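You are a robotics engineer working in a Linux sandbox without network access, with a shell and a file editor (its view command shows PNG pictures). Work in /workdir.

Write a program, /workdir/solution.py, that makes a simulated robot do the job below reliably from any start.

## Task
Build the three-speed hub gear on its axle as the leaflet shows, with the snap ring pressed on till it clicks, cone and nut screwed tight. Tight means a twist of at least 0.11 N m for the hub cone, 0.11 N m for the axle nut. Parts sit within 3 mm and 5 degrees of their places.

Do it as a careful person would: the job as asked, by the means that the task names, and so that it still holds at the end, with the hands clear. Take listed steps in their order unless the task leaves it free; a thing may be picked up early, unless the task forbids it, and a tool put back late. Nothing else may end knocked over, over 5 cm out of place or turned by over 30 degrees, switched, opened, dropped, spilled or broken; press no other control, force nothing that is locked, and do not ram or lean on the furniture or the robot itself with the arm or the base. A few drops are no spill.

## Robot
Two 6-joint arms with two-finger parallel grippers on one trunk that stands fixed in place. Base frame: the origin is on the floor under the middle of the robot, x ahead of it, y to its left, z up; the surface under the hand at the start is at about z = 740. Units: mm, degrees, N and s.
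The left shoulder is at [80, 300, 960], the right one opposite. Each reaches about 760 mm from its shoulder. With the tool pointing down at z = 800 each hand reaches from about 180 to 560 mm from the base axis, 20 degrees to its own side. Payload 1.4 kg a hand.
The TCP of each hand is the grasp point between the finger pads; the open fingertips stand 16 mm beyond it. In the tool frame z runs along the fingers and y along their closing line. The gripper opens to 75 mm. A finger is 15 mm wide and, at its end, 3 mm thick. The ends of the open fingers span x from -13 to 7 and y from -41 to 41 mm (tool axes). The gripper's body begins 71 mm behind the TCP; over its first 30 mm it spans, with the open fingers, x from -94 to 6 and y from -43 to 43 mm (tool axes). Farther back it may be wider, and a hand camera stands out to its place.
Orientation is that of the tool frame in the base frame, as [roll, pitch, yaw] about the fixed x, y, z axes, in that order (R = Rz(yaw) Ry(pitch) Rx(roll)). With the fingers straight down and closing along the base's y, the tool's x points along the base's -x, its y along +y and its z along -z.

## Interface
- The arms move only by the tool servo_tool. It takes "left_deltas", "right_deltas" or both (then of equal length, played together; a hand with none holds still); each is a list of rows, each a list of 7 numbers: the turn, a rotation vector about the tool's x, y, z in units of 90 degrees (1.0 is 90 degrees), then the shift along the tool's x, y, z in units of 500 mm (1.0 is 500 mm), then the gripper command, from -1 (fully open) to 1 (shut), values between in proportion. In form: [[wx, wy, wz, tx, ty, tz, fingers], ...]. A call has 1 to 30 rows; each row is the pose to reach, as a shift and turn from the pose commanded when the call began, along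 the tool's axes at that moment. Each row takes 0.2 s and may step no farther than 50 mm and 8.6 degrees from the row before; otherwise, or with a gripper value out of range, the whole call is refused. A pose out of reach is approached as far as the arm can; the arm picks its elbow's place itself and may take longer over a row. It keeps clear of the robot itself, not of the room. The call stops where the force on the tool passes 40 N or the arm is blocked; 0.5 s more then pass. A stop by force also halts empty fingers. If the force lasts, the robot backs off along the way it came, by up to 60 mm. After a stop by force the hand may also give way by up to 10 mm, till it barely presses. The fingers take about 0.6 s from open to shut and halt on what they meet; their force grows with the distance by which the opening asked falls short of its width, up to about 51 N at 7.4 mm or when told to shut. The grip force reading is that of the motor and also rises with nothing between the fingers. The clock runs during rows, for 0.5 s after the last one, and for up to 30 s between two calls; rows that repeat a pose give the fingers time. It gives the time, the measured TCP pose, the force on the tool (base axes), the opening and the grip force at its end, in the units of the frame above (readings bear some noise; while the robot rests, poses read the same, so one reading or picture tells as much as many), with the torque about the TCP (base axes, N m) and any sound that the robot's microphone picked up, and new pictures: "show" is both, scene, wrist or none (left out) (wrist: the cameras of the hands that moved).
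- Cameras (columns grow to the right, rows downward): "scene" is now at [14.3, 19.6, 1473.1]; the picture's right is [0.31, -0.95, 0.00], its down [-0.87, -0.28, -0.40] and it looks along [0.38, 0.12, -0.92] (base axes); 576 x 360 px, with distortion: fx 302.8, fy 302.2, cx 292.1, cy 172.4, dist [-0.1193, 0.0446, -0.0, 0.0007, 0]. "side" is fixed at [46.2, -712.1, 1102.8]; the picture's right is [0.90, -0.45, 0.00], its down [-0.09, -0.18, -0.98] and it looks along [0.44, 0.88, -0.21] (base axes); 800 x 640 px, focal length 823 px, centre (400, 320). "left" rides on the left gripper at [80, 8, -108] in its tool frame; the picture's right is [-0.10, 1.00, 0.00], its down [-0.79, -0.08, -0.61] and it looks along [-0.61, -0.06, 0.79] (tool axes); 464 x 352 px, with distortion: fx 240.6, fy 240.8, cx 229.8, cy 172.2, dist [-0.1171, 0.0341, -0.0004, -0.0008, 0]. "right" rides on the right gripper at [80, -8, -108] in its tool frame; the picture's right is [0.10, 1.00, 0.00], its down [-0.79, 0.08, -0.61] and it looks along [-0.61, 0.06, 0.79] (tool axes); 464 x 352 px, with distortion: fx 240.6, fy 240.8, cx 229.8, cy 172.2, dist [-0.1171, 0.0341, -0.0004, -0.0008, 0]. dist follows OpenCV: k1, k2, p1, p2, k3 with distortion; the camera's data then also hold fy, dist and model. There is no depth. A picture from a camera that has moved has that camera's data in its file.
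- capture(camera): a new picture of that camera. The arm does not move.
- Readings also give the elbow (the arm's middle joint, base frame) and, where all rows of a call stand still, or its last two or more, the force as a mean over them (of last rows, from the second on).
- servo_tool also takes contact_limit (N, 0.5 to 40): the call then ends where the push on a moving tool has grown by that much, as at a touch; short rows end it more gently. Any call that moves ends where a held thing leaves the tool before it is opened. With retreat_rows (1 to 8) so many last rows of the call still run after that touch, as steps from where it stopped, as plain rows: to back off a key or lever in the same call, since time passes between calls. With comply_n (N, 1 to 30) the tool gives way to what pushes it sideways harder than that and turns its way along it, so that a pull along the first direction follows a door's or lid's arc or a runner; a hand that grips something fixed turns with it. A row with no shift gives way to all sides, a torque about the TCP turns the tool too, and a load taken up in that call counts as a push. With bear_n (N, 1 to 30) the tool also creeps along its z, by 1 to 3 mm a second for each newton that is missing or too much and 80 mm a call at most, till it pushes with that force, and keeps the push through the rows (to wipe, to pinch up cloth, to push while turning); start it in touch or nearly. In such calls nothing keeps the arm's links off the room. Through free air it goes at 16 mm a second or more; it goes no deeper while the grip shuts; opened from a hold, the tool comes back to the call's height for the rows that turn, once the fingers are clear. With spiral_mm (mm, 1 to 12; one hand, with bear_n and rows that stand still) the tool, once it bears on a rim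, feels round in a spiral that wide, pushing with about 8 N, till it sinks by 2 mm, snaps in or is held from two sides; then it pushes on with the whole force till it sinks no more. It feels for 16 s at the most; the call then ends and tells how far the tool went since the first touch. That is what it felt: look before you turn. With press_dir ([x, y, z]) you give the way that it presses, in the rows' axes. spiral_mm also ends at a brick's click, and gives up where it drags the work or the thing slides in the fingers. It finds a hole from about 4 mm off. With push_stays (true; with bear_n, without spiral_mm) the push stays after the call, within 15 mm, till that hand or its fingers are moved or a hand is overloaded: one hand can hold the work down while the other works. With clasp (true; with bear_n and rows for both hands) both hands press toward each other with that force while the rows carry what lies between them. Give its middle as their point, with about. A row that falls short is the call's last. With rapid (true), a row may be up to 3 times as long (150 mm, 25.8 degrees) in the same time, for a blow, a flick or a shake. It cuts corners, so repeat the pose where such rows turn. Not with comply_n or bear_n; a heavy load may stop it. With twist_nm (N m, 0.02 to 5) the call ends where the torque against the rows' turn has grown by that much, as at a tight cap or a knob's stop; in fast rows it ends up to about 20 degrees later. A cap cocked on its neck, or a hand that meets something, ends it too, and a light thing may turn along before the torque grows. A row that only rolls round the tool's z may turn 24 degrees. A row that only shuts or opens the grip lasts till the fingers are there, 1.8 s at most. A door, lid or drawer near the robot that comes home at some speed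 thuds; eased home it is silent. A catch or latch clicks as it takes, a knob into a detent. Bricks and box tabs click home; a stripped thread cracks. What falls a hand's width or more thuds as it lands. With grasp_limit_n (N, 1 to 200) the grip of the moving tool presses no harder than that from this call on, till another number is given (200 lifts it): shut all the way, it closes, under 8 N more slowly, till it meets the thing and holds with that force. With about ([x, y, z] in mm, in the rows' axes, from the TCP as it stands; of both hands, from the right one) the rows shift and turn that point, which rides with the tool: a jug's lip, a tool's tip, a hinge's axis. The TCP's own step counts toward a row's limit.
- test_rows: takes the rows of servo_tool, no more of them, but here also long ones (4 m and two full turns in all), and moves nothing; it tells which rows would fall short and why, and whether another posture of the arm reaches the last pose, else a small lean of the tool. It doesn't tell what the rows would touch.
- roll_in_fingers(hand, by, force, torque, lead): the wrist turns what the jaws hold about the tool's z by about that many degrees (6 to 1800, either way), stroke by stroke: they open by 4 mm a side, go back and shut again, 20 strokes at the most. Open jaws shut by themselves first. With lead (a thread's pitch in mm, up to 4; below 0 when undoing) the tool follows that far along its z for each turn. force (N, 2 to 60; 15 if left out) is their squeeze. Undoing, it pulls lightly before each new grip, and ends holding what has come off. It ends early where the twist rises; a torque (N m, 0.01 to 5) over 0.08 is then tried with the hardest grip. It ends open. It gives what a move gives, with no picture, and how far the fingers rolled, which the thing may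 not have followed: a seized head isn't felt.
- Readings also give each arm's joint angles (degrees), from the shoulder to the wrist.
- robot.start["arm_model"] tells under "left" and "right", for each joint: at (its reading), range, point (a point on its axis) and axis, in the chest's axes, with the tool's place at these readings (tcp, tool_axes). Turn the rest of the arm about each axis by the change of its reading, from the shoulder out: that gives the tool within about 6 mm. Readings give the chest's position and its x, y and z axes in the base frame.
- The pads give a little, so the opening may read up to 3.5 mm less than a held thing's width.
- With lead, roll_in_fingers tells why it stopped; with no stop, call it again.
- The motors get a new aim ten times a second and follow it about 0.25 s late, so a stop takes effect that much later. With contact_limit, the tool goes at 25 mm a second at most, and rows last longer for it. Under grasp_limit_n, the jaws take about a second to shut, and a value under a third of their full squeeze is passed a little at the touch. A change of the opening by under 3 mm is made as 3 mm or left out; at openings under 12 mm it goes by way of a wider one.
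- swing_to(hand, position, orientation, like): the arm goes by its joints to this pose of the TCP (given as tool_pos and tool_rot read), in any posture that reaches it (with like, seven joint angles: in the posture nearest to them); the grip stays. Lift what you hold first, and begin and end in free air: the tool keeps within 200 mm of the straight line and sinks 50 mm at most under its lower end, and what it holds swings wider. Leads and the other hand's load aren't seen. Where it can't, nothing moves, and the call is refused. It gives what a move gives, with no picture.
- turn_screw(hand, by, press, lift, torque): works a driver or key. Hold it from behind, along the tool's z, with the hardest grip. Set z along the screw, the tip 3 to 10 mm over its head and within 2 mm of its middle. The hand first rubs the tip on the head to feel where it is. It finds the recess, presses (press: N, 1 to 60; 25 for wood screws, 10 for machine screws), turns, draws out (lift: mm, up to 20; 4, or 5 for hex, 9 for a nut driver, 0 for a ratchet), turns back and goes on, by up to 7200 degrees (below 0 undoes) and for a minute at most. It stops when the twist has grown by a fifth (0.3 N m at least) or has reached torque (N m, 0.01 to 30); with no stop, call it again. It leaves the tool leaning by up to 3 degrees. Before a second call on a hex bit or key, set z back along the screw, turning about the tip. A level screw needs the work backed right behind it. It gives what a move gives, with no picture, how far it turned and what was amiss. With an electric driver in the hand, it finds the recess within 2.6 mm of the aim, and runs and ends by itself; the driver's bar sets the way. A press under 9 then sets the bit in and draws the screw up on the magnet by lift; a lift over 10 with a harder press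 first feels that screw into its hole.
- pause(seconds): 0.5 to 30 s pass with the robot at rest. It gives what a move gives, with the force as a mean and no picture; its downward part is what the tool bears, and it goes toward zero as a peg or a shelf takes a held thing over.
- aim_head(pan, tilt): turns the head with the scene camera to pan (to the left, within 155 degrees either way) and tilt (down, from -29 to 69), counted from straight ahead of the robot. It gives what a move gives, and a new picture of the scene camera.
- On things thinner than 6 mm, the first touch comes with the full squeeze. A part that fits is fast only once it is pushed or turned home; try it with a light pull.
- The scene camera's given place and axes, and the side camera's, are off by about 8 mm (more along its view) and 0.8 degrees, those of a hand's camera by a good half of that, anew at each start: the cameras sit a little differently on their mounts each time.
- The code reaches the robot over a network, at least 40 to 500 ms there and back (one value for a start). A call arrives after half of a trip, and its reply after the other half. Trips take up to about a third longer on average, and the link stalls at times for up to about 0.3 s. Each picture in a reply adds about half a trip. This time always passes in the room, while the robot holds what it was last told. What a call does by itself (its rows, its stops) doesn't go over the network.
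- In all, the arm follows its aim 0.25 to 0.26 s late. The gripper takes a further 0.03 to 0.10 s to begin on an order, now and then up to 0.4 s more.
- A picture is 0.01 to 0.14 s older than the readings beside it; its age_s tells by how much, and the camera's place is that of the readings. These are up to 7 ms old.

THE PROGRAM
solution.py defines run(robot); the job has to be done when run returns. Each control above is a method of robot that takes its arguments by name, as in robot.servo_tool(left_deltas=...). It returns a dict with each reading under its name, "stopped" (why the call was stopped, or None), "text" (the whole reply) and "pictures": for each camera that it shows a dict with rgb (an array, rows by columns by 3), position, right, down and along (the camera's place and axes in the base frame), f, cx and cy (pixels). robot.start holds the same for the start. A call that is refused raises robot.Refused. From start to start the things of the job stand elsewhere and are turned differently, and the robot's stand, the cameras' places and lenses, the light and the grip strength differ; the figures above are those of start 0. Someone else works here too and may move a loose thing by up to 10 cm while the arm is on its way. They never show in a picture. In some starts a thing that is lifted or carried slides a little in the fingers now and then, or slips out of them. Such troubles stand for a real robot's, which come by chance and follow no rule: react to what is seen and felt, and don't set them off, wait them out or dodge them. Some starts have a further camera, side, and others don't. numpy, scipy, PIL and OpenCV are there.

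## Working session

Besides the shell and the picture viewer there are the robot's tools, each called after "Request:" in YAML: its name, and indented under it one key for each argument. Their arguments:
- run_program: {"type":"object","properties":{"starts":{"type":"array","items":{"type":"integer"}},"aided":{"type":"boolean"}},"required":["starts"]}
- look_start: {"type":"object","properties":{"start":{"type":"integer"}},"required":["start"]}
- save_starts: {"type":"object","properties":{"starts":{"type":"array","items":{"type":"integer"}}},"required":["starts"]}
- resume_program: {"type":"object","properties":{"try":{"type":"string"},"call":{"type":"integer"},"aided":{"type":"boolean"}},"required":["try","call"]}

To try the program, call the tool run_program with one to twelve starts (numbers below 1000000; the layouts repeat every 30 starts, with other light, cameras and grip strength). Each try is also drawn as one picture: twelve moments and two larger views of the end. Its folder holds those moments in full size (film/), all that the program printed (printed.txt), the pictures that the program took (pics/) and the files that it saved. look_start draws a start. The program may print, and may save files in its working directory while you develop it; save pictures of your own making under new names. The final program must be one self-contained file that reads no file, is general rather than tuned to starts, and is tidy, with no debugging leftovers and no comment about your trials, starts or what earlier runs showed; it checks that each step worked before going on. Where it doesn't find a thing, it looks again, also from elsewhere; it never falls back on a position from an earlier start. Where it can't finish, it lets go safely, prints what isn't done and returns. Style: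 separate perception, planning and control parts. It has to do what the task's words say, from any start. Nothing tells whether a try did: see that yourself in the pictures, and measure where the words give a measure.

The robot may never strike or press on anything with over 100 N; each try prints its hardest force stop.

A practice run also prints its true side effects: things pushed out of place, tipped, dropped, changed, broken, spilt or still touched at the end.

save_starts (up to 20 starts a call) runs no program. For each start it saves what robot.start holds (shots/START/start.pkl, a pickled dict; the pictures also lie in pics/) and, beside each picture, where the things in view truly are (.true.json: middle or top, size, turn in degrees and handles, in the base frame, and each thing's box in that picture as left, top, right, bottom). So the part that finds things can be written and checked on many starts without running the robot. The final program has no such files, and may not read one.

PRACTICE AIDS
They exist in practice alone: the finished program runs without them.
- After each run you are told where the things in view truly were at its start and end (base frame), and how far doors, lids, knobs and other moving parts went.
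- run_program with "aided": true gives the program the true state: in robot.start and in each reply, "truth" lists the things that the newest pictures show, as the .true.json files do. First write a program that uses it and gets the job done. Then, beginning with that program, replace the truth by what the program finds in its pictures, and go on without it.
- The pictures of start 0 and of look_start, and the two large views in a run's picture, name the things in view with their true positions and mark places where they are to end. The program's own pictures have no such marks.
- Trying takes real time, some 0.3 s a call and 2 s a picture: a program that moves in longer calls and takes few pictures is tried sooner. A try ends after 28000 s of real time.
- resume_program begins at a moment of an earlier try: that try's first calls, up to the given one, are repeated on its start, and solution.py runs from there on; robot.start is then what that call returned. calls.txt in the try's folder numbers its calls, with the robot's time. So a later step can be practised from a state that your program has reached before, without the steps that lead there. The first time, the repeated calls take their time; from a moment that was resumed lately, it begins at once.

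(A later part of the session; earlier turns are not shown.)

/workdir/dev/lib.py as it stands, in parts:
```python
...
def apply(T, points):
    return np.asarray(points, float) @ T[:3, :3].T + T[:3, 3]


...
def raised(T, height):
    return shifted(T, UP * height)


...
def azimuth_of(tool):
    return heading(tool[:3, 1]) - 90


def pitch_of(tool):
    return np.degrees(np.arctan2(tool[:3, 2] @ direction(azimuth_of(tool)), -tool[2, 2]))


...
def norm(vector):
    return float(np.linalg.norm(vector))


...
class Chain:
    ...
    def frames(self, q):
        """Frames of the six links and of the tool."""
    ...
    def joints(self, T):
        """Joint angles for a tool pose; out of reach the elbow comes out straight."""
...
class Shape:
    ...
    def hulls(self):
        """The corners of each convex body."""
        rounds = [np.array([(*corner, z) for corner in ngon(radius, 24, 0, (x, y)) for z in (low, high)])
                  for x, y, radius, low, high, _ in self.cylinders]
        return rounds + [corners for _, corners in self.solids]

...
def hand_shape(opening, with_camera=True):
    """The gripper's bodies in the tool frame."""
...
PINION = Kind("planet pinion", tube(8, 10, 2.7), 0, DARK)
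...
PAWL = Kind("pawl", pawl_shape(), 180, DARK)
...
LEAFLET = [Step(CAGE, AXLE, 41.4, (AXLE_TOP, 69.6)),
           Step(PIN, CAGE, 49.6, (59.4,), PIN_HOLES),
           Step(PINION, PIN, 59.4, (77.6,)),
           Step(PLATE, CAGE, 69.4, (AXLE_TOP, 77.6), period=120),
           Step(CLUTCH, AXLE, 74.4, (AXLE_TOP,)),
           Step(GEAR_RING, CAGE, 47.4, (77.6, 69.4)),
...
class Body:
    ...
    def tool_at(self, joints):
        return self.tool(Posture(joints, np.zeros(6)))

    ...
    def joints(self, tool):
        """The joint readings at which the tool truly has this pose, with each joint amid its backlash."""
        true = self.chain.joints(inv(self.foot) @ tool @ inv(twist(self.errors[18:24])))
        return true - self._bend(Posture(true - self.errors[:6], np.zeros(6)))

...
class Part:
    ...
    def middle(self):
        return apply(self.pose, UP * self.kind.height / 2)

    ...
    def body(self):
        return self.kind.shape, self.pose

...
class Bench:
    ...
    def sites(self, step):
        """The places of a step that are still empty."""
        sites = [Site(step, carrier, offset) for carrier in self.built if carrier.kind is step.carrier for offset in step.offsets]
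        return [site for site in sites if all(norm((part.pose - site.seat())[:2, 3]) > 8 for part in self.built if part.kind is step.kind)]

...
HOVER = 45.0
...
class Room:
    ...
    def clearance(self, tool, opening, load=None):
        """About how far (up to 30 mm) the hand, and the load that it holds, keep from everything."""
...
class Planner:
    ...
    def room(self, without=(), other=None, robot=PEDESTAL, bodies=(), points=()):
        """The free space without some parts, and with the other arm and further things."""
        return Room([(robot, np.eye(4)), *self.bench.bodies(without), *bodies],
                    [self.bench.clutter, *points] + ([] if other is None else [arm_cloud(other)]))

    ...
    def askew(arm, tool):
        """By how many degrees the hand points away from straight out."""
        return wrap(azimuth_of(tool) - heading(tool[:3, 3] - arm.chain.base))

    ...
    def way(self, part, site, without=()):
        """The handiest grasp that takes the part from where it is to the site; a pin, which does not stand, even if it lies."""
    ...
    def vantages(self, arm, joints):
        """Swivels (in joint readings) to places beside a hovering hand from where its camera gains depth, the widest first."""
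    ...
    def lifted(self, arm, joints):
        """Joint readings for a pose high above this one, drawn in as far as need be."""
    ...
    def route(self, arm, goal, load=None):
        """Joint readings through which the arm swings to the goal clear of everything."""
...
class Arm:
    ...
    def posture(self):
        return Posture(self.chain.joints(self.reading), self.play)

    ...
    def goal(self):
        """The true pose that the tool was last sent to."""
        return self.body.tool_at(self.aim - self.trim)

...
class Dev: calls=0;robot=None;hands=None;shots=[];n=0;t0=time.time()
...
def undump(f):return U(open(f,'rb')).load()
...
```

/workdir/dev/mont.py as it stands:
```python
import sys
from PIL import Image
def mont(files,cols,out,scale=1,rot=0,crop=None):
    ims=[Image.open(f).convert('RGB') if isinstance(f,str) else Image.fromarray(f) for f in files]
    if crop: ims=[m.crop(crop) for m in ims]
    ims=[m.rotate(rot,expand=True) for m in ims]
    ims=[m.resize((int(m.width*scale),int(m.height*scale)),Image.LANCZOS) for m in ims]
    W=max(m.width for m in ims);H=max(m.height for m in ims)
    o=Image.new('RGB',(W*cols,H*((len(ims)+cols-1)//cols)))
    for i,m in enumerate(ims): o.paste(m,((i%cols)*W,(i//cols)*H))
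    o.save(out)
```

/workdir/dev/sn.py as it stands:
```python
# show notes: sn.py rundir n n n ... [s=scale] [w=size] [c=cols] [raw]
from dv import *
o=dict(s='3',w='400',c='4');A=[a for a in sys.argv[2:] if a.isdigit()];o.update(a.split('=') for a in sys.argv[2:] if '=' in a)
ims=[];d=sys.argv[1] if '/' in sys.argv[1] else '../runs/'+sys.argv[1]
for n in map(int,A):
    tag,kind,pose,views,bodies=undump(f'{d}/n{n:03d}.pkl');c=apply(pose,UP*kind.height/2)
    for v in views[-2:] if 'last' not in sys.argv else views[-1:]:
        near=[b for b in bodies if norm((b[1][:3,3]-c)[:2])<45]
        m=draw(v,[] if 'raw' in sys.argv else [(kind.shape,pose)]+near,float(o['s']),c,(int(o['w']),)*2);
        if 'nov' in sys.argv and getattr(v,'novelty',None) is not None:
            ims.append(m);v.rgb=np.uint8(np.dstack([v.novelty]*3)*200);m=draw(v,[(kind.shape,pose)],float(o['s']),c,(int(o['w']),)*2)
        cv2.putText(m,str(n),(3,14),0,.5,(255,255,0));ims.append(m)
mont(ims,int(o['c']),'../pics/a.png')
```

```bash
cd /workdir; grep -v "^  TEXT" runs/064_start128/log.txt | grep -n "" | sed -n '14,52p' | cut -c1-220; grep "TEXT 15[5-7]" runs/064_start128/log.txt | cut -c1-250; tail -8 runs/064_start128/moves.txt | cut -c1-200
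```

```text
14:checkpoint survey call 114 t 125
15:   c114 way planet cage right 47.0 69.5 1.3
16:[1 c124] locate planet cage 0.78 [ 83.4 -35.3  -0.3] tilt [-0.1  0.2] yaw -27.7 [0.78]
17:   c124 closing in [ 0.1 -1.9 43.9]
18:[2 c128] locate planet cage 0.83 [ 83.2 -35.2   0.3] tilt [-0.3  0.1] yaw -49.0 [0.83]
19:   c128 closing in [ 0.4 -1.7 15.9]
20:[3 c131] locate planet cage 0.81 [ 83.3 -35.1   0.3] tilt [-0.4  0. ] yaw -49.1 [0.81]
21:   c131 closing in [ 0.2 -0.9  0.2]
22:   c132 gripped 46.2 47.2
23:[4 c144] gauge planet cage 0.69 [ -8.2  -0.3 149.9] tilt [ 2.1 -0.4] yaw -111.9 | [0.76 0.69] 0.89 [12.2  0.  24.3]
24:   c144 hold [12.2  0.  24.3] [11.8  0.  24.5]
25:checkpoint over1_144 call 144 t 163
26:   c145 lined [-3.7 -0.3 -3.4]
27:   c146 lined [-3.6  0.6 -4. ]
28:   c147 lined [-4.3  0.1 -3.9]
29:   c148 lined [-2.4 -0.1 -1.9]
30:   c149 lined [-2.1 -0.1 -1.5]
31:   c150 lined [-1.2 -0.1 -0.5]
32:   c151 ENTER planet cage 146.7 [-0.9  0.2 -3.7] [-0.8, -0.3, -0.7]
33:[5 c154] gauge planet cage 0.71 [ -1.1   0.1 137.6] tilt [0.8 0.5] yaw -111.9 | [0.78 0.71] 0.95 [14.8 -0.2 27.8]
34:  SHORT 155 stopped stopped in row 10 (right hand): the held thing left the tool; the commanded pose is now the measured one
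35:   c155 SETBACK the right arm stopped: stopped in row 10 (right hand): the held thing left the tool; the commanded pose is now the measured one
36:checkpoint setback155 call 155 t 178
37:  SHORT 157 stopped stopped in row 5 (right hand): the force on the tool passed its limit at 63 N (the readings are from after the stop); the commanded pose is now the measured one
38:   c157 SETBACK the right arm stopped: stopped in row 5 (right hand): the force on the tool passed its limit at 63 N (the readings are from after the stop); the commanded pose is now the measured one
39:checkpoint setback157 call 157 t 179
40:  SHORT 159 stopped stopped in row 5 (right hand): the force on the tool passed its limit at 56 N (the readings are from after the stop); the commanded pose is now the measured one
41:   c159 SETBACK the right arm stopped: stopped in row 5 (right hand): the force on the tool passed its limit at 56 N (the readings are from after the stop); the commanded pose is now the measured one
42:checkpoint setback159 call 159 t 180
43:  SHORT 161 stopped stopped in row 4 (right hand): the force on the tool passed its limit at 62 N (the readings are from after the stop); the commanded pose is now the measured one
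44:   c161 SETBACK the right arm stopped: stopped in row 4 (right hand): the force on the tool passed its limit at 62 N (the readings are from after the stop); the commanded pose is now the measured one
45:checkpoint setback161 call 161 t 180
46:  SHORT 163 stopped stopped in row 5 (right hand): the force on the tool passed its limit at 50 N (the readings are from after the stop); the commanded pose is now the measured one
47:   c163 SETBACK the right arm stopped: stopped in row 5 (right hand): the force on the tool passed its limit at 50 N (the readings are from after the stop); the commanded pose is now the measured one
48:checkpoint setback163 call 163 t 181
49:  SHORT 165 stopped stopped in row 4 (right hand): the force on the tool passed its limit at 56 N (the readings are from after the stop); the commanded pose is now the measured one
50:   c165 SETBACK the right arm stopped: stopped in row 4 (right hand): the force on the tool passed its limit at 56 N (the readings are from after the stop); the commanded pose is now the measured one
51:checkpoint setback165 call 165 t 182
52:  SHORT 167 stopped stopped in row 5 (right hand): the force on the tool passed its limit at 50 N (the readings are from after the stop); the commanded pose is now the measured one
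141 -1 1 5 -5.051 -0.02 114.481 20.522 1.16 -1.213 -0.0 -0.0 -0.0 -0.137 -0.0 0.0 0.14 0.31 -0.06 -0.64 0.53 0.57 -5.199 0.267 115.025 21.872 0.81 -1.393 1.0 1.0 -1.0 -1.0 0.588 1.0
145 -1 1 5 -4.992 0.666 116.234 17.928 1.154 -1.367 -0.0 -0.0 -0.0 -0.137 -0.0 0.0 0.14 0.31 0.06 -0.64 0.477 -0.549 -4.881 0.957 116.082 19.21 1.33 -1.433 1.0 1.0 1.0 -1.0 1.0 0.363
146 -1 1 5 -4.985 0.563 116.319 17.448 1.12 -1.332 0.007 -0.103 0.085 -0.617 -0.034 0.035 0.14 0.31 0.06 -0.64 0.203 -0.267 -4.686 0.832 116.443 18.674 1.489 -1.357 1.0 -1.0 1.0 -1.0 1.0 1.0
147 -1 1 5 -5.056 0.483 116.26 17.183 1.022 -1.311 -0.064 -0.183 0.026 -0.883 -0.132 0.056 -0.109 0.31 0.06 -0.64 -0.508 -0.102 -5.193 0.81 116.138 19.111 0.918 -1.436 -1.0 -1.0 -1.0 -1.0 -1.0 -0.127
148 -1 1 5 -5.027 0.412 116.271 16.742 1.08 -1.287 -0.035 -0.254 0.037 -1.324 -0.074 0.08 0.123 0.31 0.06 -0.64 -0.044 0.093 -5.003 0.669 116.331 18.559 1.068 -1.36 0.726 -1.0 1.0 -1.0 0.88 0.962
149 -1 1 5 -4.985 0.398 116.257 16.522 1.146 -1.266 0.007 -0.268 0.023 -1.544 -0.008 0.101 0.14 0.31 0.06 -0.64 0.487 0.259 -4.842 0.646 116.177 18.528 1.336 -1.383 1.0 -1.0 -1.0 -1.0 1.0 0.626
150 -1 1 5 -4.993 0.393 116.252 16.314 1.11 -1.244 -0.002 -0.274 0.019 -1.751 -0.044 0.123 0.072 0.31 0.06 -0.64 0.196 0.434 -4.934 0.698 115.978 18.58 1.38 -1.233 0.169 0.041 -1.0 -1.0 1.0 1.0
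151 -1 1 6 -4.996 1.054 117.148 14.677 1.086 -1.255 -0.009 -0.28 0.056 -1.866 -0.071 0.108 0.052 0.31 0.06 -0.64 0.007 0.344 -5.014 1.258 117.421 16.182 1.114 -1.281 -0.564 1.0 1.0 -1.0 -1.0 0.311
```

View /workdir/runs/064_start128/film.png

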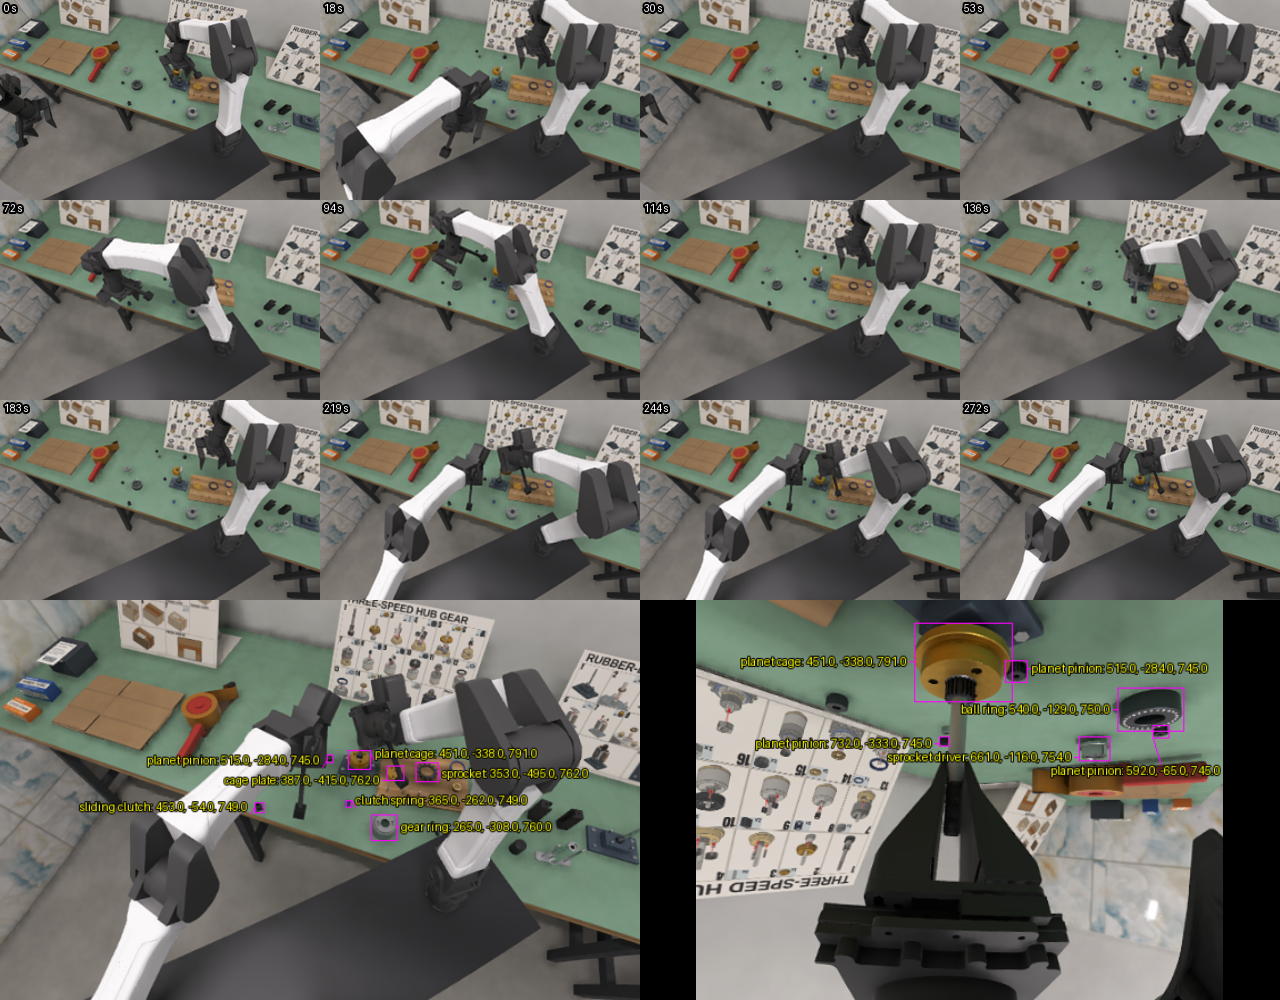

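```bash
cd /workdir; grep -v "^  TEXT" runs/064_start148/log.txt | awk '/built11/,0' | grep -v -E "lined|down|checkpoint|stock" | cut -c1-200 | head -90
```

```text
   c844 way pawl right 44.0 14.1 -2.2
   c844 turn right -26.9 -2.1 87.9 1
   c852 gripped 55.4 56
   c853 turned [ 0.6 -0.1  0.8 -0.2  0.1 -0.4] -29.2
[89 c865] locate pawl 0.79 [ -38.8 -353.8   -0.1] tilt [-0.1 -0.1] yaw 91.2 [0.79]
   c865 closing in [-2.4 -0.5 47.5]
[90 c870] locate pawl 0.77 [ -39.1 -353.8    0.2] tilt [-0.3 -0.2] yaw 92.2 [0.77]
   c870 closing in [ 1.4 -0.4 16.3]
[91 c873] locate pawl 0.74 [ -38.8 -354.3    0.3] tilt [-0.4 -0.3] yaw 93.1 [0.74]
   c873 closing in [ 0.7  0.7 -0.6]
  SHORT 874 stopped stopped in row 1 (right hand): the held thing left the tool; the commanded pose is now the measured one
   c874 SETBACK the right arm stopped: stopped in row 1 (right hand): the held thing left the tool; the commanded pose is now the measured one
   c876 way pawl right 44.0 17.2 -3.2
[92 c886] locate pawl 0.73 [ -45.3 -354.4   -0.5] tilt [ 0.3 -0.4] yaw -170.0 [0.73]
   c886 way pawl right 44.0 -67.6 -3.2
[93 c897] locate pawl 0.73 [ -45.2 -354.6   -0.5] tilt [ 0.2 -0.3] yaw -166.7 [0.73]
   c897 closing in [ 0.4  3.  44.6]
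[94 c901] locate pawl 0.73 [ -45.1 -353.8    0.3] tilt [ 0.1 -0.3] yaw -164.8 [0.73]
   c901 closing in [ 0.2  0.1 14.7]
[95 c904] locate pawl 0.72 [ -45.5 -352.9    0.7] tilt [-0.1 -0.3] yaw -162.9 [0.72]
   c904 closing in [ 1.4  1.  -0.9]
   c905 gripped 11.5 12
[96 c917] gauge pawl 0.54 [ -8.7 -12.4 158.7] tilt [-0.4  0.3] yaw -29.6 | [0.69 0.66 0.72 0.54] 0.97 [ 9.  -0.  22.9] [ -0.2   0.6  47.5 -28.8]
   c917 hold [ 9.  -0.  22.9] [10.3  0.  23.2]
[97 c923] gauge pawl 0.36 [ -9.3 -18.7  88.4] tilt [ 0.3 -0.2] yaw -28.8 | [0.64 0.78 0.68 0.36] 0.92 [10.5 -0.2 24.1] [  0.6  -0.4  47.1 -29.8]
   c925 ENTER pawl 87.4 [ 1.4 -1.1 -1.8] [0.1, -1.1, 4.2]
[98 c928] gauge pawl 0.31 [ -6.7 -15.   87.3] tilt [-0.5 -0.2] yaw -30.0 | [0.66 0.77 0.69 0.31] 0.85 [ 8.8 -0.2 22.9] [  0.6  -0.4  47.1 -29.8]
   c928 SETBACK the parts at the axle do not look as they should
   c930 aside 44.0 [-0.7 -0.  -0.7]
   c948 way pawl right 44.0 -22.8 1.8
[99 c958] locate pawl 0.67 [ 42.8 113.    0.9] tilt [-0.1 -0. ] yaw -71.4 [0.67]
   c958 closing in [ 1.5 -1.5 43.3]
[100 c962] locate pawl 0.65 [ 44.6 113.1  -0.9] tilt [-0.1 -0.1] yaw -72.4 [0.65]
   c962 closing in [-2.1  1.  17.7]
[101 c965] locate pawl 0.67 [ 45.  113.4  -0.7] tilt [-0.1 -0.2] yaw -71.9 [0.67]
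   c965 closing in [-0.7 -0.3  0.6]
   c966 gripped 11.5 12
[102 c977] gauge pawl 0.49 [ -7.4 -16.5 159.1] tilt [0.2 0.8] yaw -30.2 | [0.7  0.72 0.71 0.49] 0.9 [ 9.3 -0.1 24.3] [  1.2  -0.4  47.2 -28.9]
   c977 hold [ 9.3 -0.1 24.3] [10.2  0.  23.2]
[103 c983] gauge pawl 0.36 [ -9.2 -18.8  88.9] tilt [-0.2  0.3] yaw -29.2 | [0.65 0.76 0.69 0.36] 0.88 [11.4 -0.2 24.2] [  1.   -0.4  47.1 -29.6]
   c986 ENTER pawl 87.4 [ 2.4 -1.6 -0.4] [-1.2, -0.4, 4.5]
[104 c990] gauge pawl 0.37 [ -9.4 -16.2  91.5] tilt [0.1 0.3] yaw -29.8 | [0.65 0.77 0.66 0.37] 0.86 [10.3 -0.3 23.5] [  0.9  -0.2  47.2 -28.9]
   c994 ENTER pawl 87.4 [ 3.6 -1.2  0. ] [-0.4, -0.7, 4.4]
[105 c998] gauge pawl 0.4 [ -9.6 -16.2  91.5] tilt [ 0.1 -0.1] yaw -28.8 | [0.65 0.75 0.67 0.4 ] 0.9 [10.1 -0.3 23.2] [  0.9  -0.1  47.3 -29. ]
   c1000 ENTER pawl 87.4 [ 3.5 -0.9  0. ] [-1.1, -1.4, 6.1]
[106 c1004] gauge pawl 0.42 [ -8.5 -15.2  91.1] tilt [0.2 0.3] yaw -28.9 | [0.62 0.76 0.68 0.42] 0.82 [11.1 -0.4 23.2] [  1.   -0.   47.3 -28.4]
   c1006 ENTER pawl 87.4 [ 2.8 -1.1 -0.6] [-0.8, -0.8, 2.9]
[107 c1010] gauge pawl 0.36 [ -9.2 -15.1  91.1] tilt [0.5 0.2] yaw -28.2 | [0.63 0.76 0.68 0.36] 0.82 [11.2 -0.2 23.5] [  0.9  -0.1  47.2 -28.8]
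   c1013 ENTER pawl 87.4 [ 1.7 -1.4 -1. ] [-1.2, -1.2, 4.1]
[108 c1017] gauge pawl 0.39 [ -6.7 -14.9  94.1] tilt [-0.1 -0.1] yaw -29.0 | [0.64 0.75 0.67 0.39] 0.84 [10.1 -0.2 23.3] [  0.9  -0.2  47.1 -28.7]
   c1019 ENTER pawl 87.4 [3.6 0.3 0.2] [-1.4, -0.6, 4.2]
[109 c1023] gauge pawl 0.42 [ -8.1 -14.4  92.8] tilt [-0.1 -0.3] yaw -28.7 | [0.61 0.77 0.67 0.42] 0.83 [ 9.7 -0.1 24.1] [  0.9  -0.2  47.1 -29.2]
   c1026 ENTER pawl 87.4 [ 4.1 -1.1 -0.2] [-0.6, -0.5, 5.6]
[110 c1030] gauge pawl 0.47 [ -9.3 -16.8  91.5] tilt [0.5 0.4] yaw -29.1 | [0.61 0.79 0.68 0.47] 0.9 [10.5 -0.2 24. ] [  0.9  -0.1  47.2 -29. ]
   c1033 ENTER pawl 87.4 [-0.5 -1.1 -1.2] [-2.0, -3.1, 6.3]
[111 c1036] gauge pawl 0.32 [ -7.  -16.2  87.4] tilt [0.1 0.6] yaw -28.8 | [0.64 0.8  0.68 0.32] 0.88 [10.2 -0.1 23.8] [  0.9  -0.1  47.2 -29. ]
   c1036 SETBACK the parts at the axle do not look as they should
[112 c1048] gauge pawl 0.55 [ -5.4 -15.6 157.7] tilt [0.4 1.5] yaw -29.4 | [0.67 0.72 0.72 0.55] 0.91 [ 9.1 -0.2 24.9] [  1.5  -0.2  47.2 -28.8]
   c1048 hold [ 9.1 -0.2 24.9] [10.5  0.  23. ]
[113 c1054] gauge pawl 0.43 [ -9.  -19.5  91.4] tilt [0.6 1.4] yaw -29.1 | [0.65 0.79 0.69 0.43] 0.87 [10.4 -0.1 23.6] [  1.3  -0.1  47.2 -28.5]
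   c1058 ENTER pawl 87.4 [ 2.7 -1.8 -0.8] [-2.3, -4.2, 6.4]
[114 c1062] gauge pawl 0.34 [ -5.5 -17.   95.5] tilt [-0.2  0.2] yaw -29.3 | [0.63 0.79 0.7  0.34] 0.91 [ 5.5  0.1 22.5] [  1.3  -0.1  47.2 -28.5]
   c1062 SETBACK the parts at the axle do not look as they should
   c1064 aside 47.0 [-0.8 -0.  -0.7]
   c1082 way pawl right 44.0 -23.0 2.7
[115 c1092] locate pawl 0.25 [ 39.2 102.7  -1.5] tilt [-0. -0.] yaw 98.0 [0.25]
   c1092 SETBACK the pawl is not where it was
   c1175 detour pawl right -30.0 -48.0 [315.6  -7.1 765.3] -89.3 28
[116 c1185] locate pawl 0.52 [-199.9 -374.    -0.9] tilt [0. 0.] yaw -77.4 [0.52]
   c1185 closing in [-4.2  0.2 44.7]
[117 c1189] locate pawl 0.64 [-199.6 -373.4   -0.3] tilt [0.1 0. ] yaw -77.3 [0.64]
   c1189 closing in [ 0.4 -1.8 14.7]
  SHORT 1190 stopped stopped in row 7 (right hand): the arm was blocked; the commanded pose is now the measured one
   c1190 SETBACK the right arm stopped: stopped in row 7 (right hand): the arm was blocked; the commanded pose is now the measured one
   c1273 detour pawl right -30.0 84.5 [315.6  -7.1 765.3] -89.3 28
[118 c1283] locate pawl 0.93 [-198.6 -370.2   -0.4] tilt [ 0.  -0.1] yaw -78.2 [0.93]
   c1283 closing in [-3.1 -0.2 44.2]
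[119 c1287] locate pawl 0.84 [-198.  -370.5   -0.3] tilt [-0.  -0.2] yaw -78.4 [0.84]
   c1287 closing in [ 0.4  0.9 14.9]
[120 c1290] locate pawl 0.81 [-198.7 -370.3   -0.4] tilt [-0.  -0.3] yaw -78.7 [0.81]
   c1290 closing in [ 0.9 -0.5 -0.5]
   c1291 gripped 4.0 5
   c1307 way pawl right 44.0 7.5 2.7
[121 c1318] locate pawl 0.68 [-95.  -24.9  -0.5] tilt [ 0.1 -0.1] yaw 145.5 [0.68]
   c1318 closing in [-0.6  1.3 47.1]
[122 c1322] locate pawl 0.68 [-94.1 -25.   -0.8] tilt [ 0.1 -0.3] yaw 144.7 [0.68]
   c1322 closing in [-1.2  1.5 15.8]
[123 c1325] locate pawl 0.67 [-94.1 -25.2  -0.8] tilt [ 0.2 -0.5] yaw 145.6 [0.67]
   c1325 closing in [-0.8 -0.5 -1. ]
   c1326 gripped 11.4 12
```

```bash
cd /workdir; for d in runs/061_start* runs/064_start*; do echo -n "$d: "; grep -E "ENTER pawl|SEAT pawl|gripped [0-9.]+ (12|5|14)$" $d/log.txt | awk '{if($2=="gripped"){ if($4==12) printf " g%s", $3} else if($2=="SEAT")printf " S|"; else printf " e"}'; echo; done; cd dev; rm -f ../pics/a.png; OMP_NUM_THREADS=1 python sn.py ../runs/064_start148 97 98 104 111 s=7 w=30 2>&1 | tail -2
```

```text
runs/061_start115:  g11.0 e S| g11.0 e S|
runs/061_start116: 
runs/061_start118: 
runs/061_start131:  g11.1 e S| g10.8 g10.8 e e S|
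runs/061_start69:  g10.8 e S|
runs/061_start90:  g3.7 g11.5 g10.8 e S| g10.8 g11.2 g10.8 e S|
runs/061_start97:  g10.9 e e e S| g0.0 g10.9 g11.2 g10.9 g10.9 g10.9 e S|
runs/061_start98: 
runs/064_start120:  g11.0 g11.5 g11.0 e S| g11.0
runs/064_start123:  g11.6 e e e e g11.4 e e e e e e S| g11.4 e e e e S|
runs/064_start127:  g11.1 e S| g3.8 g10.7 e e S|
runs/064_start128: 
runs/064_start129:  g11.6 e e e g11.4 e e S| g10.4 e S|
runs/064_start146:  g11.4 e e S|
runs/064_start147: 
runs/064_start148:  g11.5 e g11.5 e e e e e e e e e g11.4 e e S| g11.0 g11.0 g11.2 g0.0
```

View /workdir/pics/a.png

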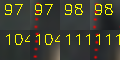

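```bash
cd /workdir/dev; cat sn.py | head -30; rm -f ../pics/a.png; OMP_NUM_THREADS=1 python sn.py ../runs/064_start148 97 98 104 111 s=6 w=300 raw 2>&1 | tail -2
```

```text
# show notes: sn.py rundir n n n ... [s=scale] [w=size] [c=cols] [raw]
from dv import *
o=dict(s='3',w='400',c='4');A=[a for a in sys.argv[2:] if a.isdigit()];o.update(a.split('=') for a in sys.argv[2:] if '=' in a)
ims=[];d=sys.argv[1] if '/' in sys.argv[1] else '../runs/'+sys.argv[1]
for n in map(int,A):
    tag,kind,pose,views,bodies=undump(f'{d}/n{n:03d}.pkl');c=apply(pose,UP*kind.height/2)
    for v in views[-2:] if 'last' not in sys.argv else views[-1:]:
        near=[b for b in bodies if norm((b[1][:3,3]-c)[:2])<45]
        m=draw(v,[] if 'raw' in sys.argv else [(kind.shape,pose)]+near,float(o['s']),c,(int(o['w']),)*2);
        if 'nov' in sys.argv and getattr(v,'novelty',None) is not None:
            ims.append(m);v.rgb=np.uint8(np.dstack([v.novelty]*3)*200);m=draw(v,[(kind.shape,pose)],float(o['s']),c,(int(o['w']),)*2)
        cv2.putText(m,str(n),(3,14),0,.5,(255,255,0));ims.append(m)
mont(ims,int(o['c']),'../pics/a.png')
```

View /workdir/pics/a.png

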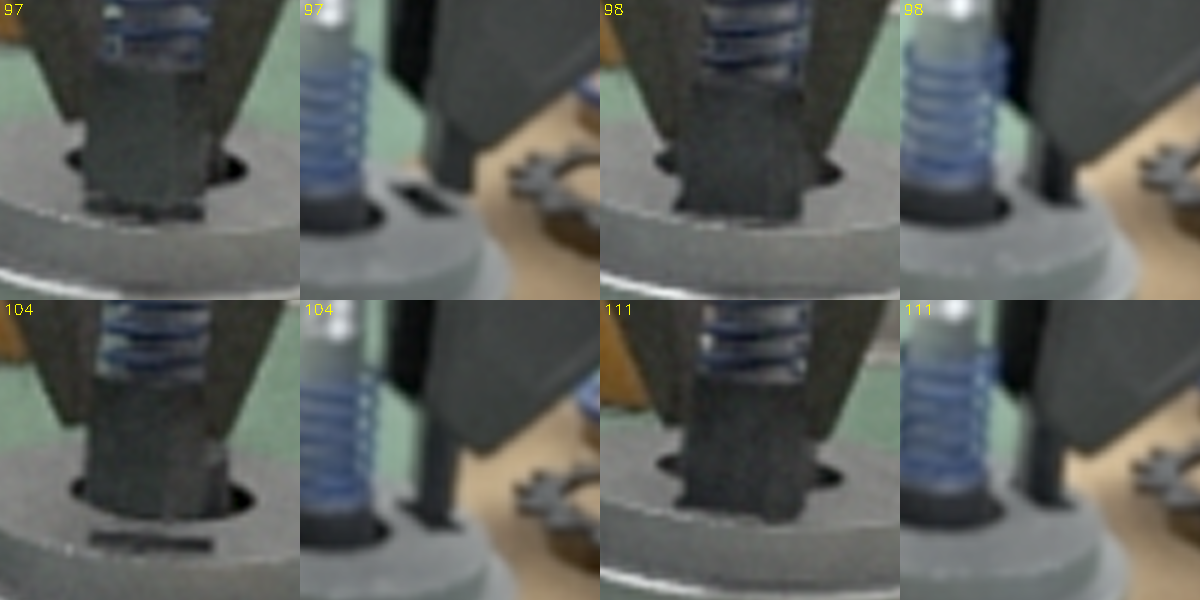

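```bash
cd /workdir; grep -v "^  TEXT" runs/064_start120/log.txt | awk '/built11/,0' | grep -v -E "lined|checkpoint|closing|ENTER|gauge" | awk '{if($2=="down"){d=$0}else{if(d)print d;d="";print}}' | cut -c1-170 | head -60; echo; grep -v "^  TEXT" runs/064_start146/log.txt | grep -E "pawl" | grep -v -E "ENTER|gauge"| cut -c1-170 | head -30
```

```text
   c811 detour pawl left 30.0 -73.9 [448.6 195.4 765.3] -30.3 28
[81 c823] locate pawl 0.52 [-210.5 -128.7   -0.1] tilt [ 0.1 -0. ] yaw 56.0 [0.52]
[82 c829] locate pawl 0.54 [-211.3 -129.4   -0.5] tilt [ 0.2 -0.1] yaw 56.1 [0.54]
[83 c832] locate pawl 0.54 [-211.6 -129.4   -0.2] tilt [ 0.3 -0.2] yaw 56.1 [0.54]
   c833 gripped 3.8 5
   c838 down 3.0 [ 1.3 -1.3  3.8]
   c841 way pawl right 38.0 1.7 2.3
   c841 turn right -48.8 -1.8 88.2 1
   c850 gripped 55.4 56
   c851 turned [-0.  -0.   1.  -0.1 -0.1 -0.3] -33.5
[84 c863] locate pawl 0.37 [ -6.1 117.5  -0.3] tilt [0. 0.] yaw 134.6 [0.37]
   c863 SETBACK the pawl is not where it was
   c946 stock pawl 0.1 [459.2 196.8 742.5] True 135.0
   c946 detour pawl right 30.0 60.2 [337.5 159.9 757. ] 0.0 28
[85 c956] locate pawl 0.74 [ 32.2 -60.6   2.1] tilt [-25.  -51.5] yaw -25.9 [0.55 0.74]
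[86 c961] locate pawl 0.71 [ 31.  -59.5   1.6] tilt [-25.5 -51.3] yaw -26.3 [0.71]
[87 c964] locate pawl 0.71 [ 31.  -58.6   0.5] tilt [-25.  -51.6] yaw -25.6 [0.71]
   c965 gripped 11.0 12
   c977 down -4.0 [ 0.4  0.6 -2.2]
   c980 detour pawl left -34.0 86.5 [439.6 195.4 756.7] 0.0 28
[88 c993] locate pawl 0.73 [ -5.2 118.9   4.1] tilt [39.9 41.1] yaw 135.8 [0.73 0.62]
[89 c997] locate pawl 0.7 [ -5.8 118.1   3.5] tilt [40. 41.] yaw 135.6 [0.7]
[90 c1000] locate pawl 0.74 [ -6.  117.6   2.8] tilt [39.9 41.1] yaw 135.7 [0.74]
   c1001 gripped 11.5 12
   c1014 down -3.0 [ 2.   1.2 -1.3]
   c1017 way pawl left 44.0 8.3 3.4
   c1017 turn left -74.2 -74.4 15.6 1
   c1024 gripped 55.7 56
   c1025 turned [-1.1 -0.5  0.6 -0.  -0.1 -0.4] -107.9
[91 c1038] locate pawl 0.71 [ -0.7 117.1  -1.3] tilt [-0.1 -0.1] yaw 79.7 [0.71]
[92 c1044] locate pawl 0.69 [ -1.6 116.4  -0.2] tilt [-0.2 -0.3] yaw 80.4 [0.69]
[93 c1047] locate pawl 0.7 [ -2.3 116.6   0.3] tilt [-0.2 -0.4] yaw 83.2 [0.7]
[94 c1050] locate pawl 0.71 [ -2.1 116.7   0. ] tilt [-0.2 -0.5] yaw 83.8 [0.71]
   c1051 gripped 11.0 12
   c1062 hold [10.9  0.1 22. ] [10.2  0.  23.2]
   c1076 SEAT pawl [ 0.5  0.2 -0.4] [-2.4, 2.4, 2.0]
   c1083 detour pawl left -34.0 -94.3 [439.6 195.4 756.7] 0.0 28
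[99 c1096] locate pawl 0.91 [-118.3   90.9    3. ] tilt [-31.7 -47.7] yaw -33.6 [0.91 0.82]
[100 c1100] locate pawl 0.8 [-118.3   90.3    3.2] tilt [-31.5 -47.9] yaw -33.3 [0.8]
[101 c1103] locate pawl 0.78 [-118.4   91.1    3.1] tilt [-31.3 -48. ] yaw -33.0 [0.78]
   c1104 gripped 11.0 12
   c1112 down 2.0 [1.4 1.  3.1]
   c1115 way pawl left 44.0 7.9 3.0
   c1115 turn left 156.6 -74.4 15.6 2
   c1121 gripped 55.7 56
   c1122 turned [0.6 0.4 0.6 0.  0.5 0.1] -30.4
   c1127 gripped 55.7 56
   c1128 turned [-0.3  1.1  0.1  0.1  0.1  0.3] 48.1
[102 c1140] locate pawl 0.3 [ -1.8 116.2  -1.8] tilt [-0. -0.] yaw 78.4 [0.3]
   c1140 SETBACK the pawl is not where it was
   c1223 stock pawl 0.1 [455.1 192.4 747. ] False 74.5
   c1223 way pawl left 44.0 7.9 -1.0
[103 c1233] locate pawl 0.27 [ -2.5 116.1  -1.2] tilt [-0. -0.] yaw 79.2 [0.27]
   c1233 SETBACK the pawl is not where it was
   c1316 SETBACK the pawl was not found
   c1396 SETBACK the pawl was not found
   c1476 SETBACK the pawl was not found
   c1556 SETBACK the pawl was not found
   c1636 SETBACK the pawl was not found
   c1716 SETBACK the pawl was not found

   c142 stock pawl 0.2 [ 482.1 -481.9  747. ] False 67.5
   c142 stock pawl 0.1 [ 492.3 -142.8  742.5] True 180.0
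   c812 way pawl right 44.0 9.0 -1.5
[83 c824] locate pawl 0.72 [  33.5 -363.7   -0.8] tilt [-0.1 -0. ] yaw 68.2 [0.72]
[84 c830] locate pawl 0.69 [  33.1 -363.8    0.2] tilt [-0.3 -0.1] yaw 70.8 [0.69]
[85 c833] locate pawl 0.68 [  32.5 -363.4    0.3] tilt [-0.5 -0.2] yaw 73.6 [0.68]
   c866 SEAT pawl [0.8 0.5 0.2] [-1.1, 0.7, 3.5]
   c873 detour pawl right 0.0 -4.9 [ 316.4 -112.8  756.6] 0.0 22
[92 c885] locate pawl 0.2 [ 40.5 -19.2   2.6] tilt [-25.4  51.4] yaw -153.7 [0.2  0.18]
   c885 SETBACK the pawl is not where it was
   c968 stock pawl 0.1 [ 492.3 -142.8  742.5] True 180.0
   c968 detour pawl right 0.0 -4.9 [ 316.4 -112.8  756.6] 0.0 22
[93 c978] locate pawl 0.28 [ 34.3 -11.7   2.5] tilt [ 29.6 -49. ] yaw 31.1 [0.2  0.28]
   c978 SETBACK the pawl is not where it was
   c1061 stock pawl 0.1 [ 492.3 -142.8  742.5] True 180.0
   c1061 detour pawl right 0.0 -4.9 [ 316.4 -112.8  756.6] 0.0 22
[94 c1071] locate pawl 0.21 [ 44.  -23.2   2.4] tilt [-34.3  45.9] yaw -143.2 [0.21 0.2 ]
   c1071 SETBACK the pawl is not where it was
   c1154 SETBACK the pawl was not found
   c1234 stock pawl 0.1 [ 460.7 -588.   742.5] True 90.0
   c1234 SETBACK there is no way to take the pawl
   c1234 SETBACK there is no way to take the pawl
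   c1314 SETBACK there is no way to take the pawl
   c1314 SETBACK there is no way to take the pawl
```

```bash
cd /workdir/dev; rm -f ../pics/a.png; OMP_NUM_THREADS=1 python sn.py ../runs/064_start146 92 93 94 s=3 w=330 c=3 2>&1 | tail -2; cat ../src/40_vision.py | sed -n '/^def merits/,$p'
```

```text
def merits(view, shape, pose, shifts, others=(), full=None):
    """How well the shape's edges lie on the picture's, for each shift in pixels; fewer edges than full count for less."""
    _, pixels, normals, weights = view.edges(shape, pose, others)
    if len(pixels) < 6:
        return np.zeros(len(shifts))
    few, total = slice(None, None, 1 + len(pixels) // 200), weights.sum()
    pixels, normals, weights = pixels[few], normals[few], weights[few]
    right, down = (sample(slope, pixels + shifts[:, None]) for slope in view.slopes)
    across = np.linalg.norm(right * normals[:, :1] + down * normals[:, 1:], axis=2)
    along = np.linalg.norm(right * normals[:, 1:] - down * normals[:, :1], axis=2)
    merit = ((across - along) / (across + along + 6)) @ weights / weights.sum()
    return merit if full is None else (merit - 0.12) * min(1, total / full)


def match(view, shape, pose, span, others=(), step=1.5, cost=0.0):
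    """The shift in the picture, of span pixels at most, that best lays the shape's edges on the picture's."""
    steps = np.arange(-math.ceil(span / step), math.ceil(span / step) + 1) * step
    shifts = np.stack(np.meshgrid(steps, steps), -1).reshape(-1, 2)
    merit = merits(view, shape, pose, shifts, others) - (cost + 1e-9) * (shifts ** 2).sum(1)
    return shifts[merit.argmax()], float(merit.max())


def seek_resting(shape, poses, views, doubt, others):
    """The one of the poses that, slid along its level by doubt at most, best suits the views."""
    spans = [doubt * view.focal[0] / norm(poses[0][:3, 3] - view.pose[:3, 3]) for view in views]
    matches = [[match(view, shape, pose, span, others) for view, span in zip(views, spans)] for pose in poses]
    best = np.argmax([sum(merit for _, merit in one) for one in matches])
    places = [slid(view, poses[best], shift) for view, (shift, _) in zip(views, matches[best])]
    return np.average(places, 0, [merit ** 4 + 1e-9 for _, merit in matches[best]])


def by_marks(kind, pose, views, others=(), span=180, marks=None):
    """The pose turned about its axis, by span at most, so that its marks lie on places darker than both their sides."""
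    rings, width, phase, period = marks or kind.marks
    bearings, outward = wrap(np.arange(360)), np.c_[ngon(1, 360, phase), np.zeros(360)]
    windows = [np.abs(bearings) < width / 2] + [np.abs(bearings - side * (width / 2 + 4.5)) < 3.6 for side in (1, -1)]
    contrast, weight = np.zeros(360), np.zeros(360)
    for view, (radius, height) in itertools.product(views, rings):
        eye, points = apply(inv(pose), view.pose[:3, 3]), apply(pose, radius * outward + height * UP)
        facing = unit(eye - height * UP)[2] > 0.22 if height > kind.height - 1.5 else outward @ direction(heading(eye)) > 0.35
        pixels = view.project(points)
        seen = facing & view.inside(pixels) & view.sees(points + 0.5 * UP, others)
        light = np.log(sample(view.image, pixels[None])[0].sum(1) + 30)
        shares = np.array([circular(seen, window) for window in windows])
        inside, *sides = np.array([circular(light * seen, window) for window in windows]) / (shares + 1e-6)
        trust = (shares.min(0) > 0.75) / norm(eye)
        contrast += trust * (np.minimum(*sides) - inside)
        weight += trust
    merit = contrast.reshape(-1, period).sum(0) / (weight.reshape(-1, period).sum(0) + 1e-3 * len(rings))
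    turns = wrap(np.arange(period), period)
    best = np.argmax(np.where(np.abs(turns) <= span, merit - 0.002 * np.abs(turns) * (span < 180), -9))
    if merit[best] < 0.04:
        return pose
    offsets = wrap(turns - turns[best], period)
    top = np.maximum(merit - 0.7 * merit[best], 0) * (np.abs(offsets) < 8)
    return pose @ upright((0, 0, 0), turns[best] + offsets @ top / top.sum())


def circular(values, window):
    """The mean of values round a circle under a window, for each turn of the window."""
    return np.fft.irfft(np.fft.rfft(values) * np.fft.rfft(window / window.sum()))


def slid(view, pose, shift, point=(0, 0, 0)):
    """The pose moved along its level so that a point of it appears shifted by so many pixels."""
    point = apply(pose, point)
    return shifted(pose, view.on_level(view.project(point) + shift, point[2])[0] - point)
```

View /workdir/pics/a.png

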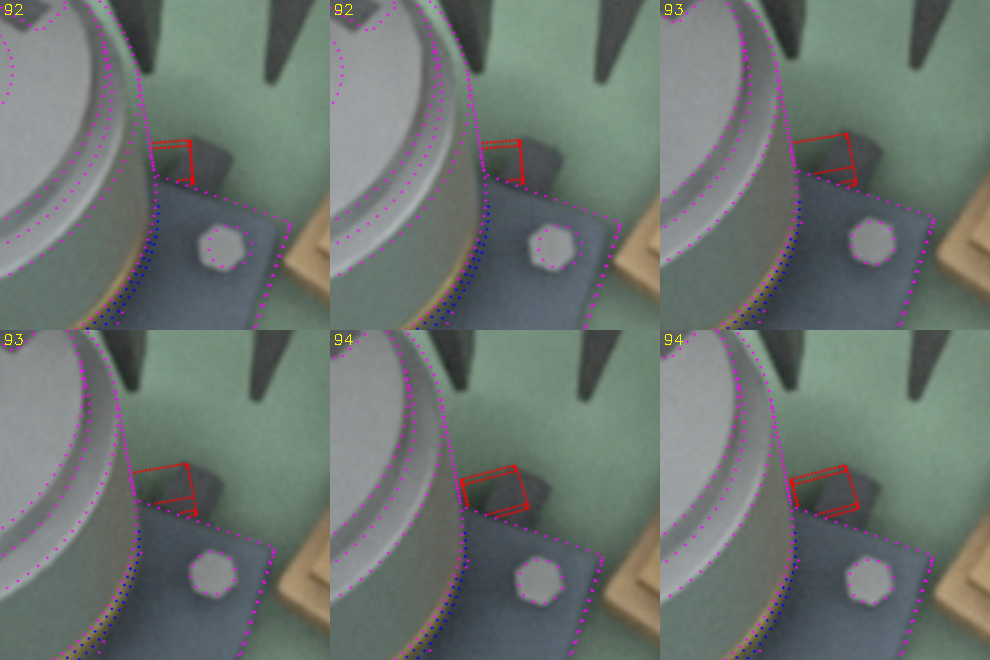

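```bash
cd /workdir/dev; grep -v "^  TEXT" ../runs/064_start147/log.txt | awk '/built5/,0' | cut -c1-150 | head -8; cat > /tmp/t.py <<'EOF'
from dv import *
_,h=undump('../runs/064_start147/cp_setback422.pkl');Dev.hands=h;pl=h.planner;b=h.bench
print([(a.side,a.aim.round(),a.goal[:3,3].round(),a.opening) for a in h.arms])
site=b.sites(LEAFLET[2])[0]
for p in b.loose:
    if p.kind is PINION:
        w=pl.way(p,site);print(p.middle.round(),w and (w.arm.side,round(pitch_of(w.pick)),round(azimuth_of(w.pick)),round(pl.askew(w.arm,w.pick))))
        if not w:continue
        arm=w.arm;hover=arm.body.joints(raised(w.pick,HOVER));room=pl.room(other=arm.other)
        for v in pl.vantages(arm,hover):
            try:r=pl.route(arm,hover+v);r=len(r)
            except Setback as e:r=e
            print(v[0].round(1),round(room.clearance(arm.body.tool_at(hover+v),60),1),round(room.clearance(arm.body.tool_at(hover+v),arm.opening),1),r)
        print(arm.body.tool_at(pl.lifted(arm,hover))[:3,3].round(),pitch_of(arm.body.tool_at(pl.lifted(arm,hover))),hover.round(),pl.lifted(arm,hover).round())
        for q in np.linspace(hover,pl.lifted(arm,hover),8):print(arm.body.tool_at(q)[:3,3].round(),round(room.clearance(arm.body.tool_at(q),arm.opening),1),end='; ')
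EOF
OMP_NUM_THREADS=1 PYTHONPATH=. python /tmp/t.py
```

```text
checkpoint built5 call 422 t 432
   c422 way planet pinion right 36.0 11.6 -3.6
   c422 turn right 81.2 2.6 92.6 1
   c422 SETBACK the left arm has no clear way
checkpoint setback422 call 422 t 433
checkpoint recovered422 call 422 t 433
   c422 way planet pinion right 36.0 11.6 -3.6
   c422 turn right 81.2 2.6 92.6 1Traceback (most recent call last):
  File "/tmp/t.py", line 1, in <module>
    from dv import *
  File "/workdir/dev/dv.py", line 1, in <module>
    from lib import *
  File "/workdir/dev/lib.py", line 9, in <module>
    import cv2
ModuleNotFoundError: No module named 'cv2'
```

```bash
cd /workdir/dev; cat > /tmp/t.py <<'EOF'
from dv import *
_,h=undump('../runs/064_start147/cp_setback422.pkl');Dev.hands=h;pl=h.planner;b=h.bench
print([(a.side,a.aim.round(),a.goal[:3,3].round(),round(pitch_of(a.goal)),round(azimuth_of(a.goal)),a.opening) for a in h.arms],b.axle)
arm=h.arms[0];room=pl.room(other=arm.other);room0=pl.room()
up=pl.lifted(arm,arm.aim)
for q in np.linspace(arm.aim,up,8):print(arm.body.tool_at(q)[:3,3].round(),round(room.clearance(arm.body.tool_at(q),arm.opening),1),round(room0.clearance(arm.body.tool_at(q),arm.opening),1))
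EOF
cat > /workdir/dev/py <<'EOF'
#!/bin/bash
cd /workdir/dev; OMP_NUM_THREADS=1 PYTHONPATH=.:$PYTHONPATH python "$@"
EOF
chmod +x py; ./py /tmp/t.py
```

```text
[('left', array([-45., -15., 119.,  48.,   8.,  14.]), array([235.,  98., 923.]), 28, -65, 13.0), ('right', array([ 44.,  25.,  75.,  40., -19., -21.]), array([388.,  45., 925.]), 36, 72, 22.3)] [396.84  68.32 740.  ]
[235.  98. 923.] 23.1 30.0
[235.  98. 929.] 21.2 30.0
[236.  98. 935.] 20.9 30.0
[236.  98. 941.] 20.9 30.0
[236.  98. 947.] 22.3 30.0
[236.  98. 953.] 21.5 30.0
[235.  98. 959.] 21.8 30.0
[235.  99. 965.] 21.4 30.0
```

```bash
cd /workdir/dev; cat >> /tmp/t.py <<'EOF'
print(arm.rest.round(),arm.body.tool_at(arm.rest)[:3,3].round())
for q in np.linspace(arm.aim,arm.rest,14):print(arm.body.tool_at(q)[:3,3].round(),round(room.clearance(arm.body.tool_at(q),arm.opening),1),round(room0.clearance(arm.body.tool_at(q),arm.opening),1))
EOF
./py /tmp/t.py | tail -15
```

```text
[20. 16. 74. 90. -0.  0.] [341. 393. 977.]
[235.  98. 923.] 23.1 30.0
[255. 113. 928.] 12.5 30.0
[273. 130. 932.] 8.0 30.0
[290. 149. 937.] 10.3 30
[305. 169. 941.] 9.2 30
[318. 191. 946.] 4.4 30
[329. 214. 950.] 23.7 30
[338. 238. 954.] 30.0 30
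[345. 263. 958.] 30.0 30
[349. 288. 962.] 30 30
[351. 315. 966.] 30 30
[350. 341. 970.] 30 30
[347. 367. 974.] 30 30
[341. 393. 977.] 30 30
```

```bash
cd /workdir/dev; grep -E "TEXT 1190|TEXT 1189" ../runs/064_start148/log.txt | cut -c1-250; cat > /tmp/t.py <<'EOF'
from dv import *
_,h=undump('../runs/064_start148/cp_setback1190.pkl');Dev.hands=h;pl=h.planner;b=h.bench
arm=h.arms[1];t=arm.tool;print(t[:3,3].round(1),pitch_of(t),azimuth_of(t),arm.posture.joints.round(1),arm.chain.limits.T.round(),arm.reply['right_wrist_force'],arm.reply['right_wrist_torque'],arm.opening)
p=[p for p in b.loose if p.kind is PAWL];print([x.middle.round(1) for x in p])
print([apply(t,c)[:,2].min().round(1) for c in hand_shape(28).hulls]);print(arm.chain.frames(arm.posture.joints)[:,:3,3].round())
print(pl.room(p).clearance(t,28))
EOF
./py /tmp/t.py; grep -E "^118[7-9]" ../runs/064_start148/moves.txt | cut -c1-220
```

```text
  TEXT 1190 the right forearm leant on something, up to 11 N
[ 212.3 -355.2  767.3] -30.16329064852765 -58.91550882877195 [-35.7  36.2 114.5  56.3 -10.3  18. ] [[-148.  -88.    0.  -74.  -87. -118.]
 [ 173.  118.  161.  102.   89.  118.]] [0.8, -0.7, -1.2] [-0.04, -0.09, 0.0] 27.8
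[array([ 208.6, -349.7,  746.7]), array([457.9, 131.1, 742.5])]
[np.float64(750.1), np.float64(749.7), np.float64(761.7), np.float64(761.2), np.float64(762.8), np.float64(762.1), np.float64(767.9), np.float64(896.6), np.float64(853.8), np.float64(840.0)]
[[  60. -300.  960.]
 [  76. -312.  960.]
 [ 203. -403. 1173.]
 [ 303. -475.  953.]
 [ 276. -455.  887.]
 [ 276. -455.  887.]
 [ 212. -355.  763.]]
4.392874525818534
1187 -1 0 4 -35.737 33.185 115.059 58.841 -9.879 18.947 0.0 0.0 0.0 0.0 0.0 0.0 -0.14 0.31 0.06 -0.64 0.53 -0.57 -35.983 33.316 115.084 58.959 -9.697 18.575 -0.564 1.0 1.0 -1.0 1.0 -1.0
```

```bash
cd /workdir/dev; cat >> /tmp/t.py <<'EOF'
c=b.clutter;n=c[np.linalg.norm(c[:,:2]-(290,-465),axis=1)<120];print(len(n),n.max(0) if len(n) else 0,n.min(0) if len(n) else 0)
for hs in hand_shape(28).hulls[6:]:print(apply(t,hs).min(0).round(),apply(t,hs).max(0).round())
EOF
./py /tmp/t.py | tail -5; ls ../runs/064_start148/film | head -20; grep -E "^ *(1189|1190)\b" ../runs/064_start148/calls.txt | cut -c1-200
```

```text
198 [ 408. -392.  784.] [ 296. -496.  754.]
[ 185. -504.  768.] [ 326. -352.  883.]
[ 164. -378.  897.] [ 240. -306.  931.]
[ 179. -448.  854.] [ 280. -326.  934.]
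[ 209. -520.  840.] [ 329. -385.  951.]
00_0s.png
01_48s.png
02_101s.png
03_252s.png
04_387s.png
05_591s.png
06_808s.png
07_999s.png
08_1231s.png
09_1688s.png
10_2076s.png
11_2518s.png
1189 1704.3 s capture
1190 1706.6 s servo_tool
```

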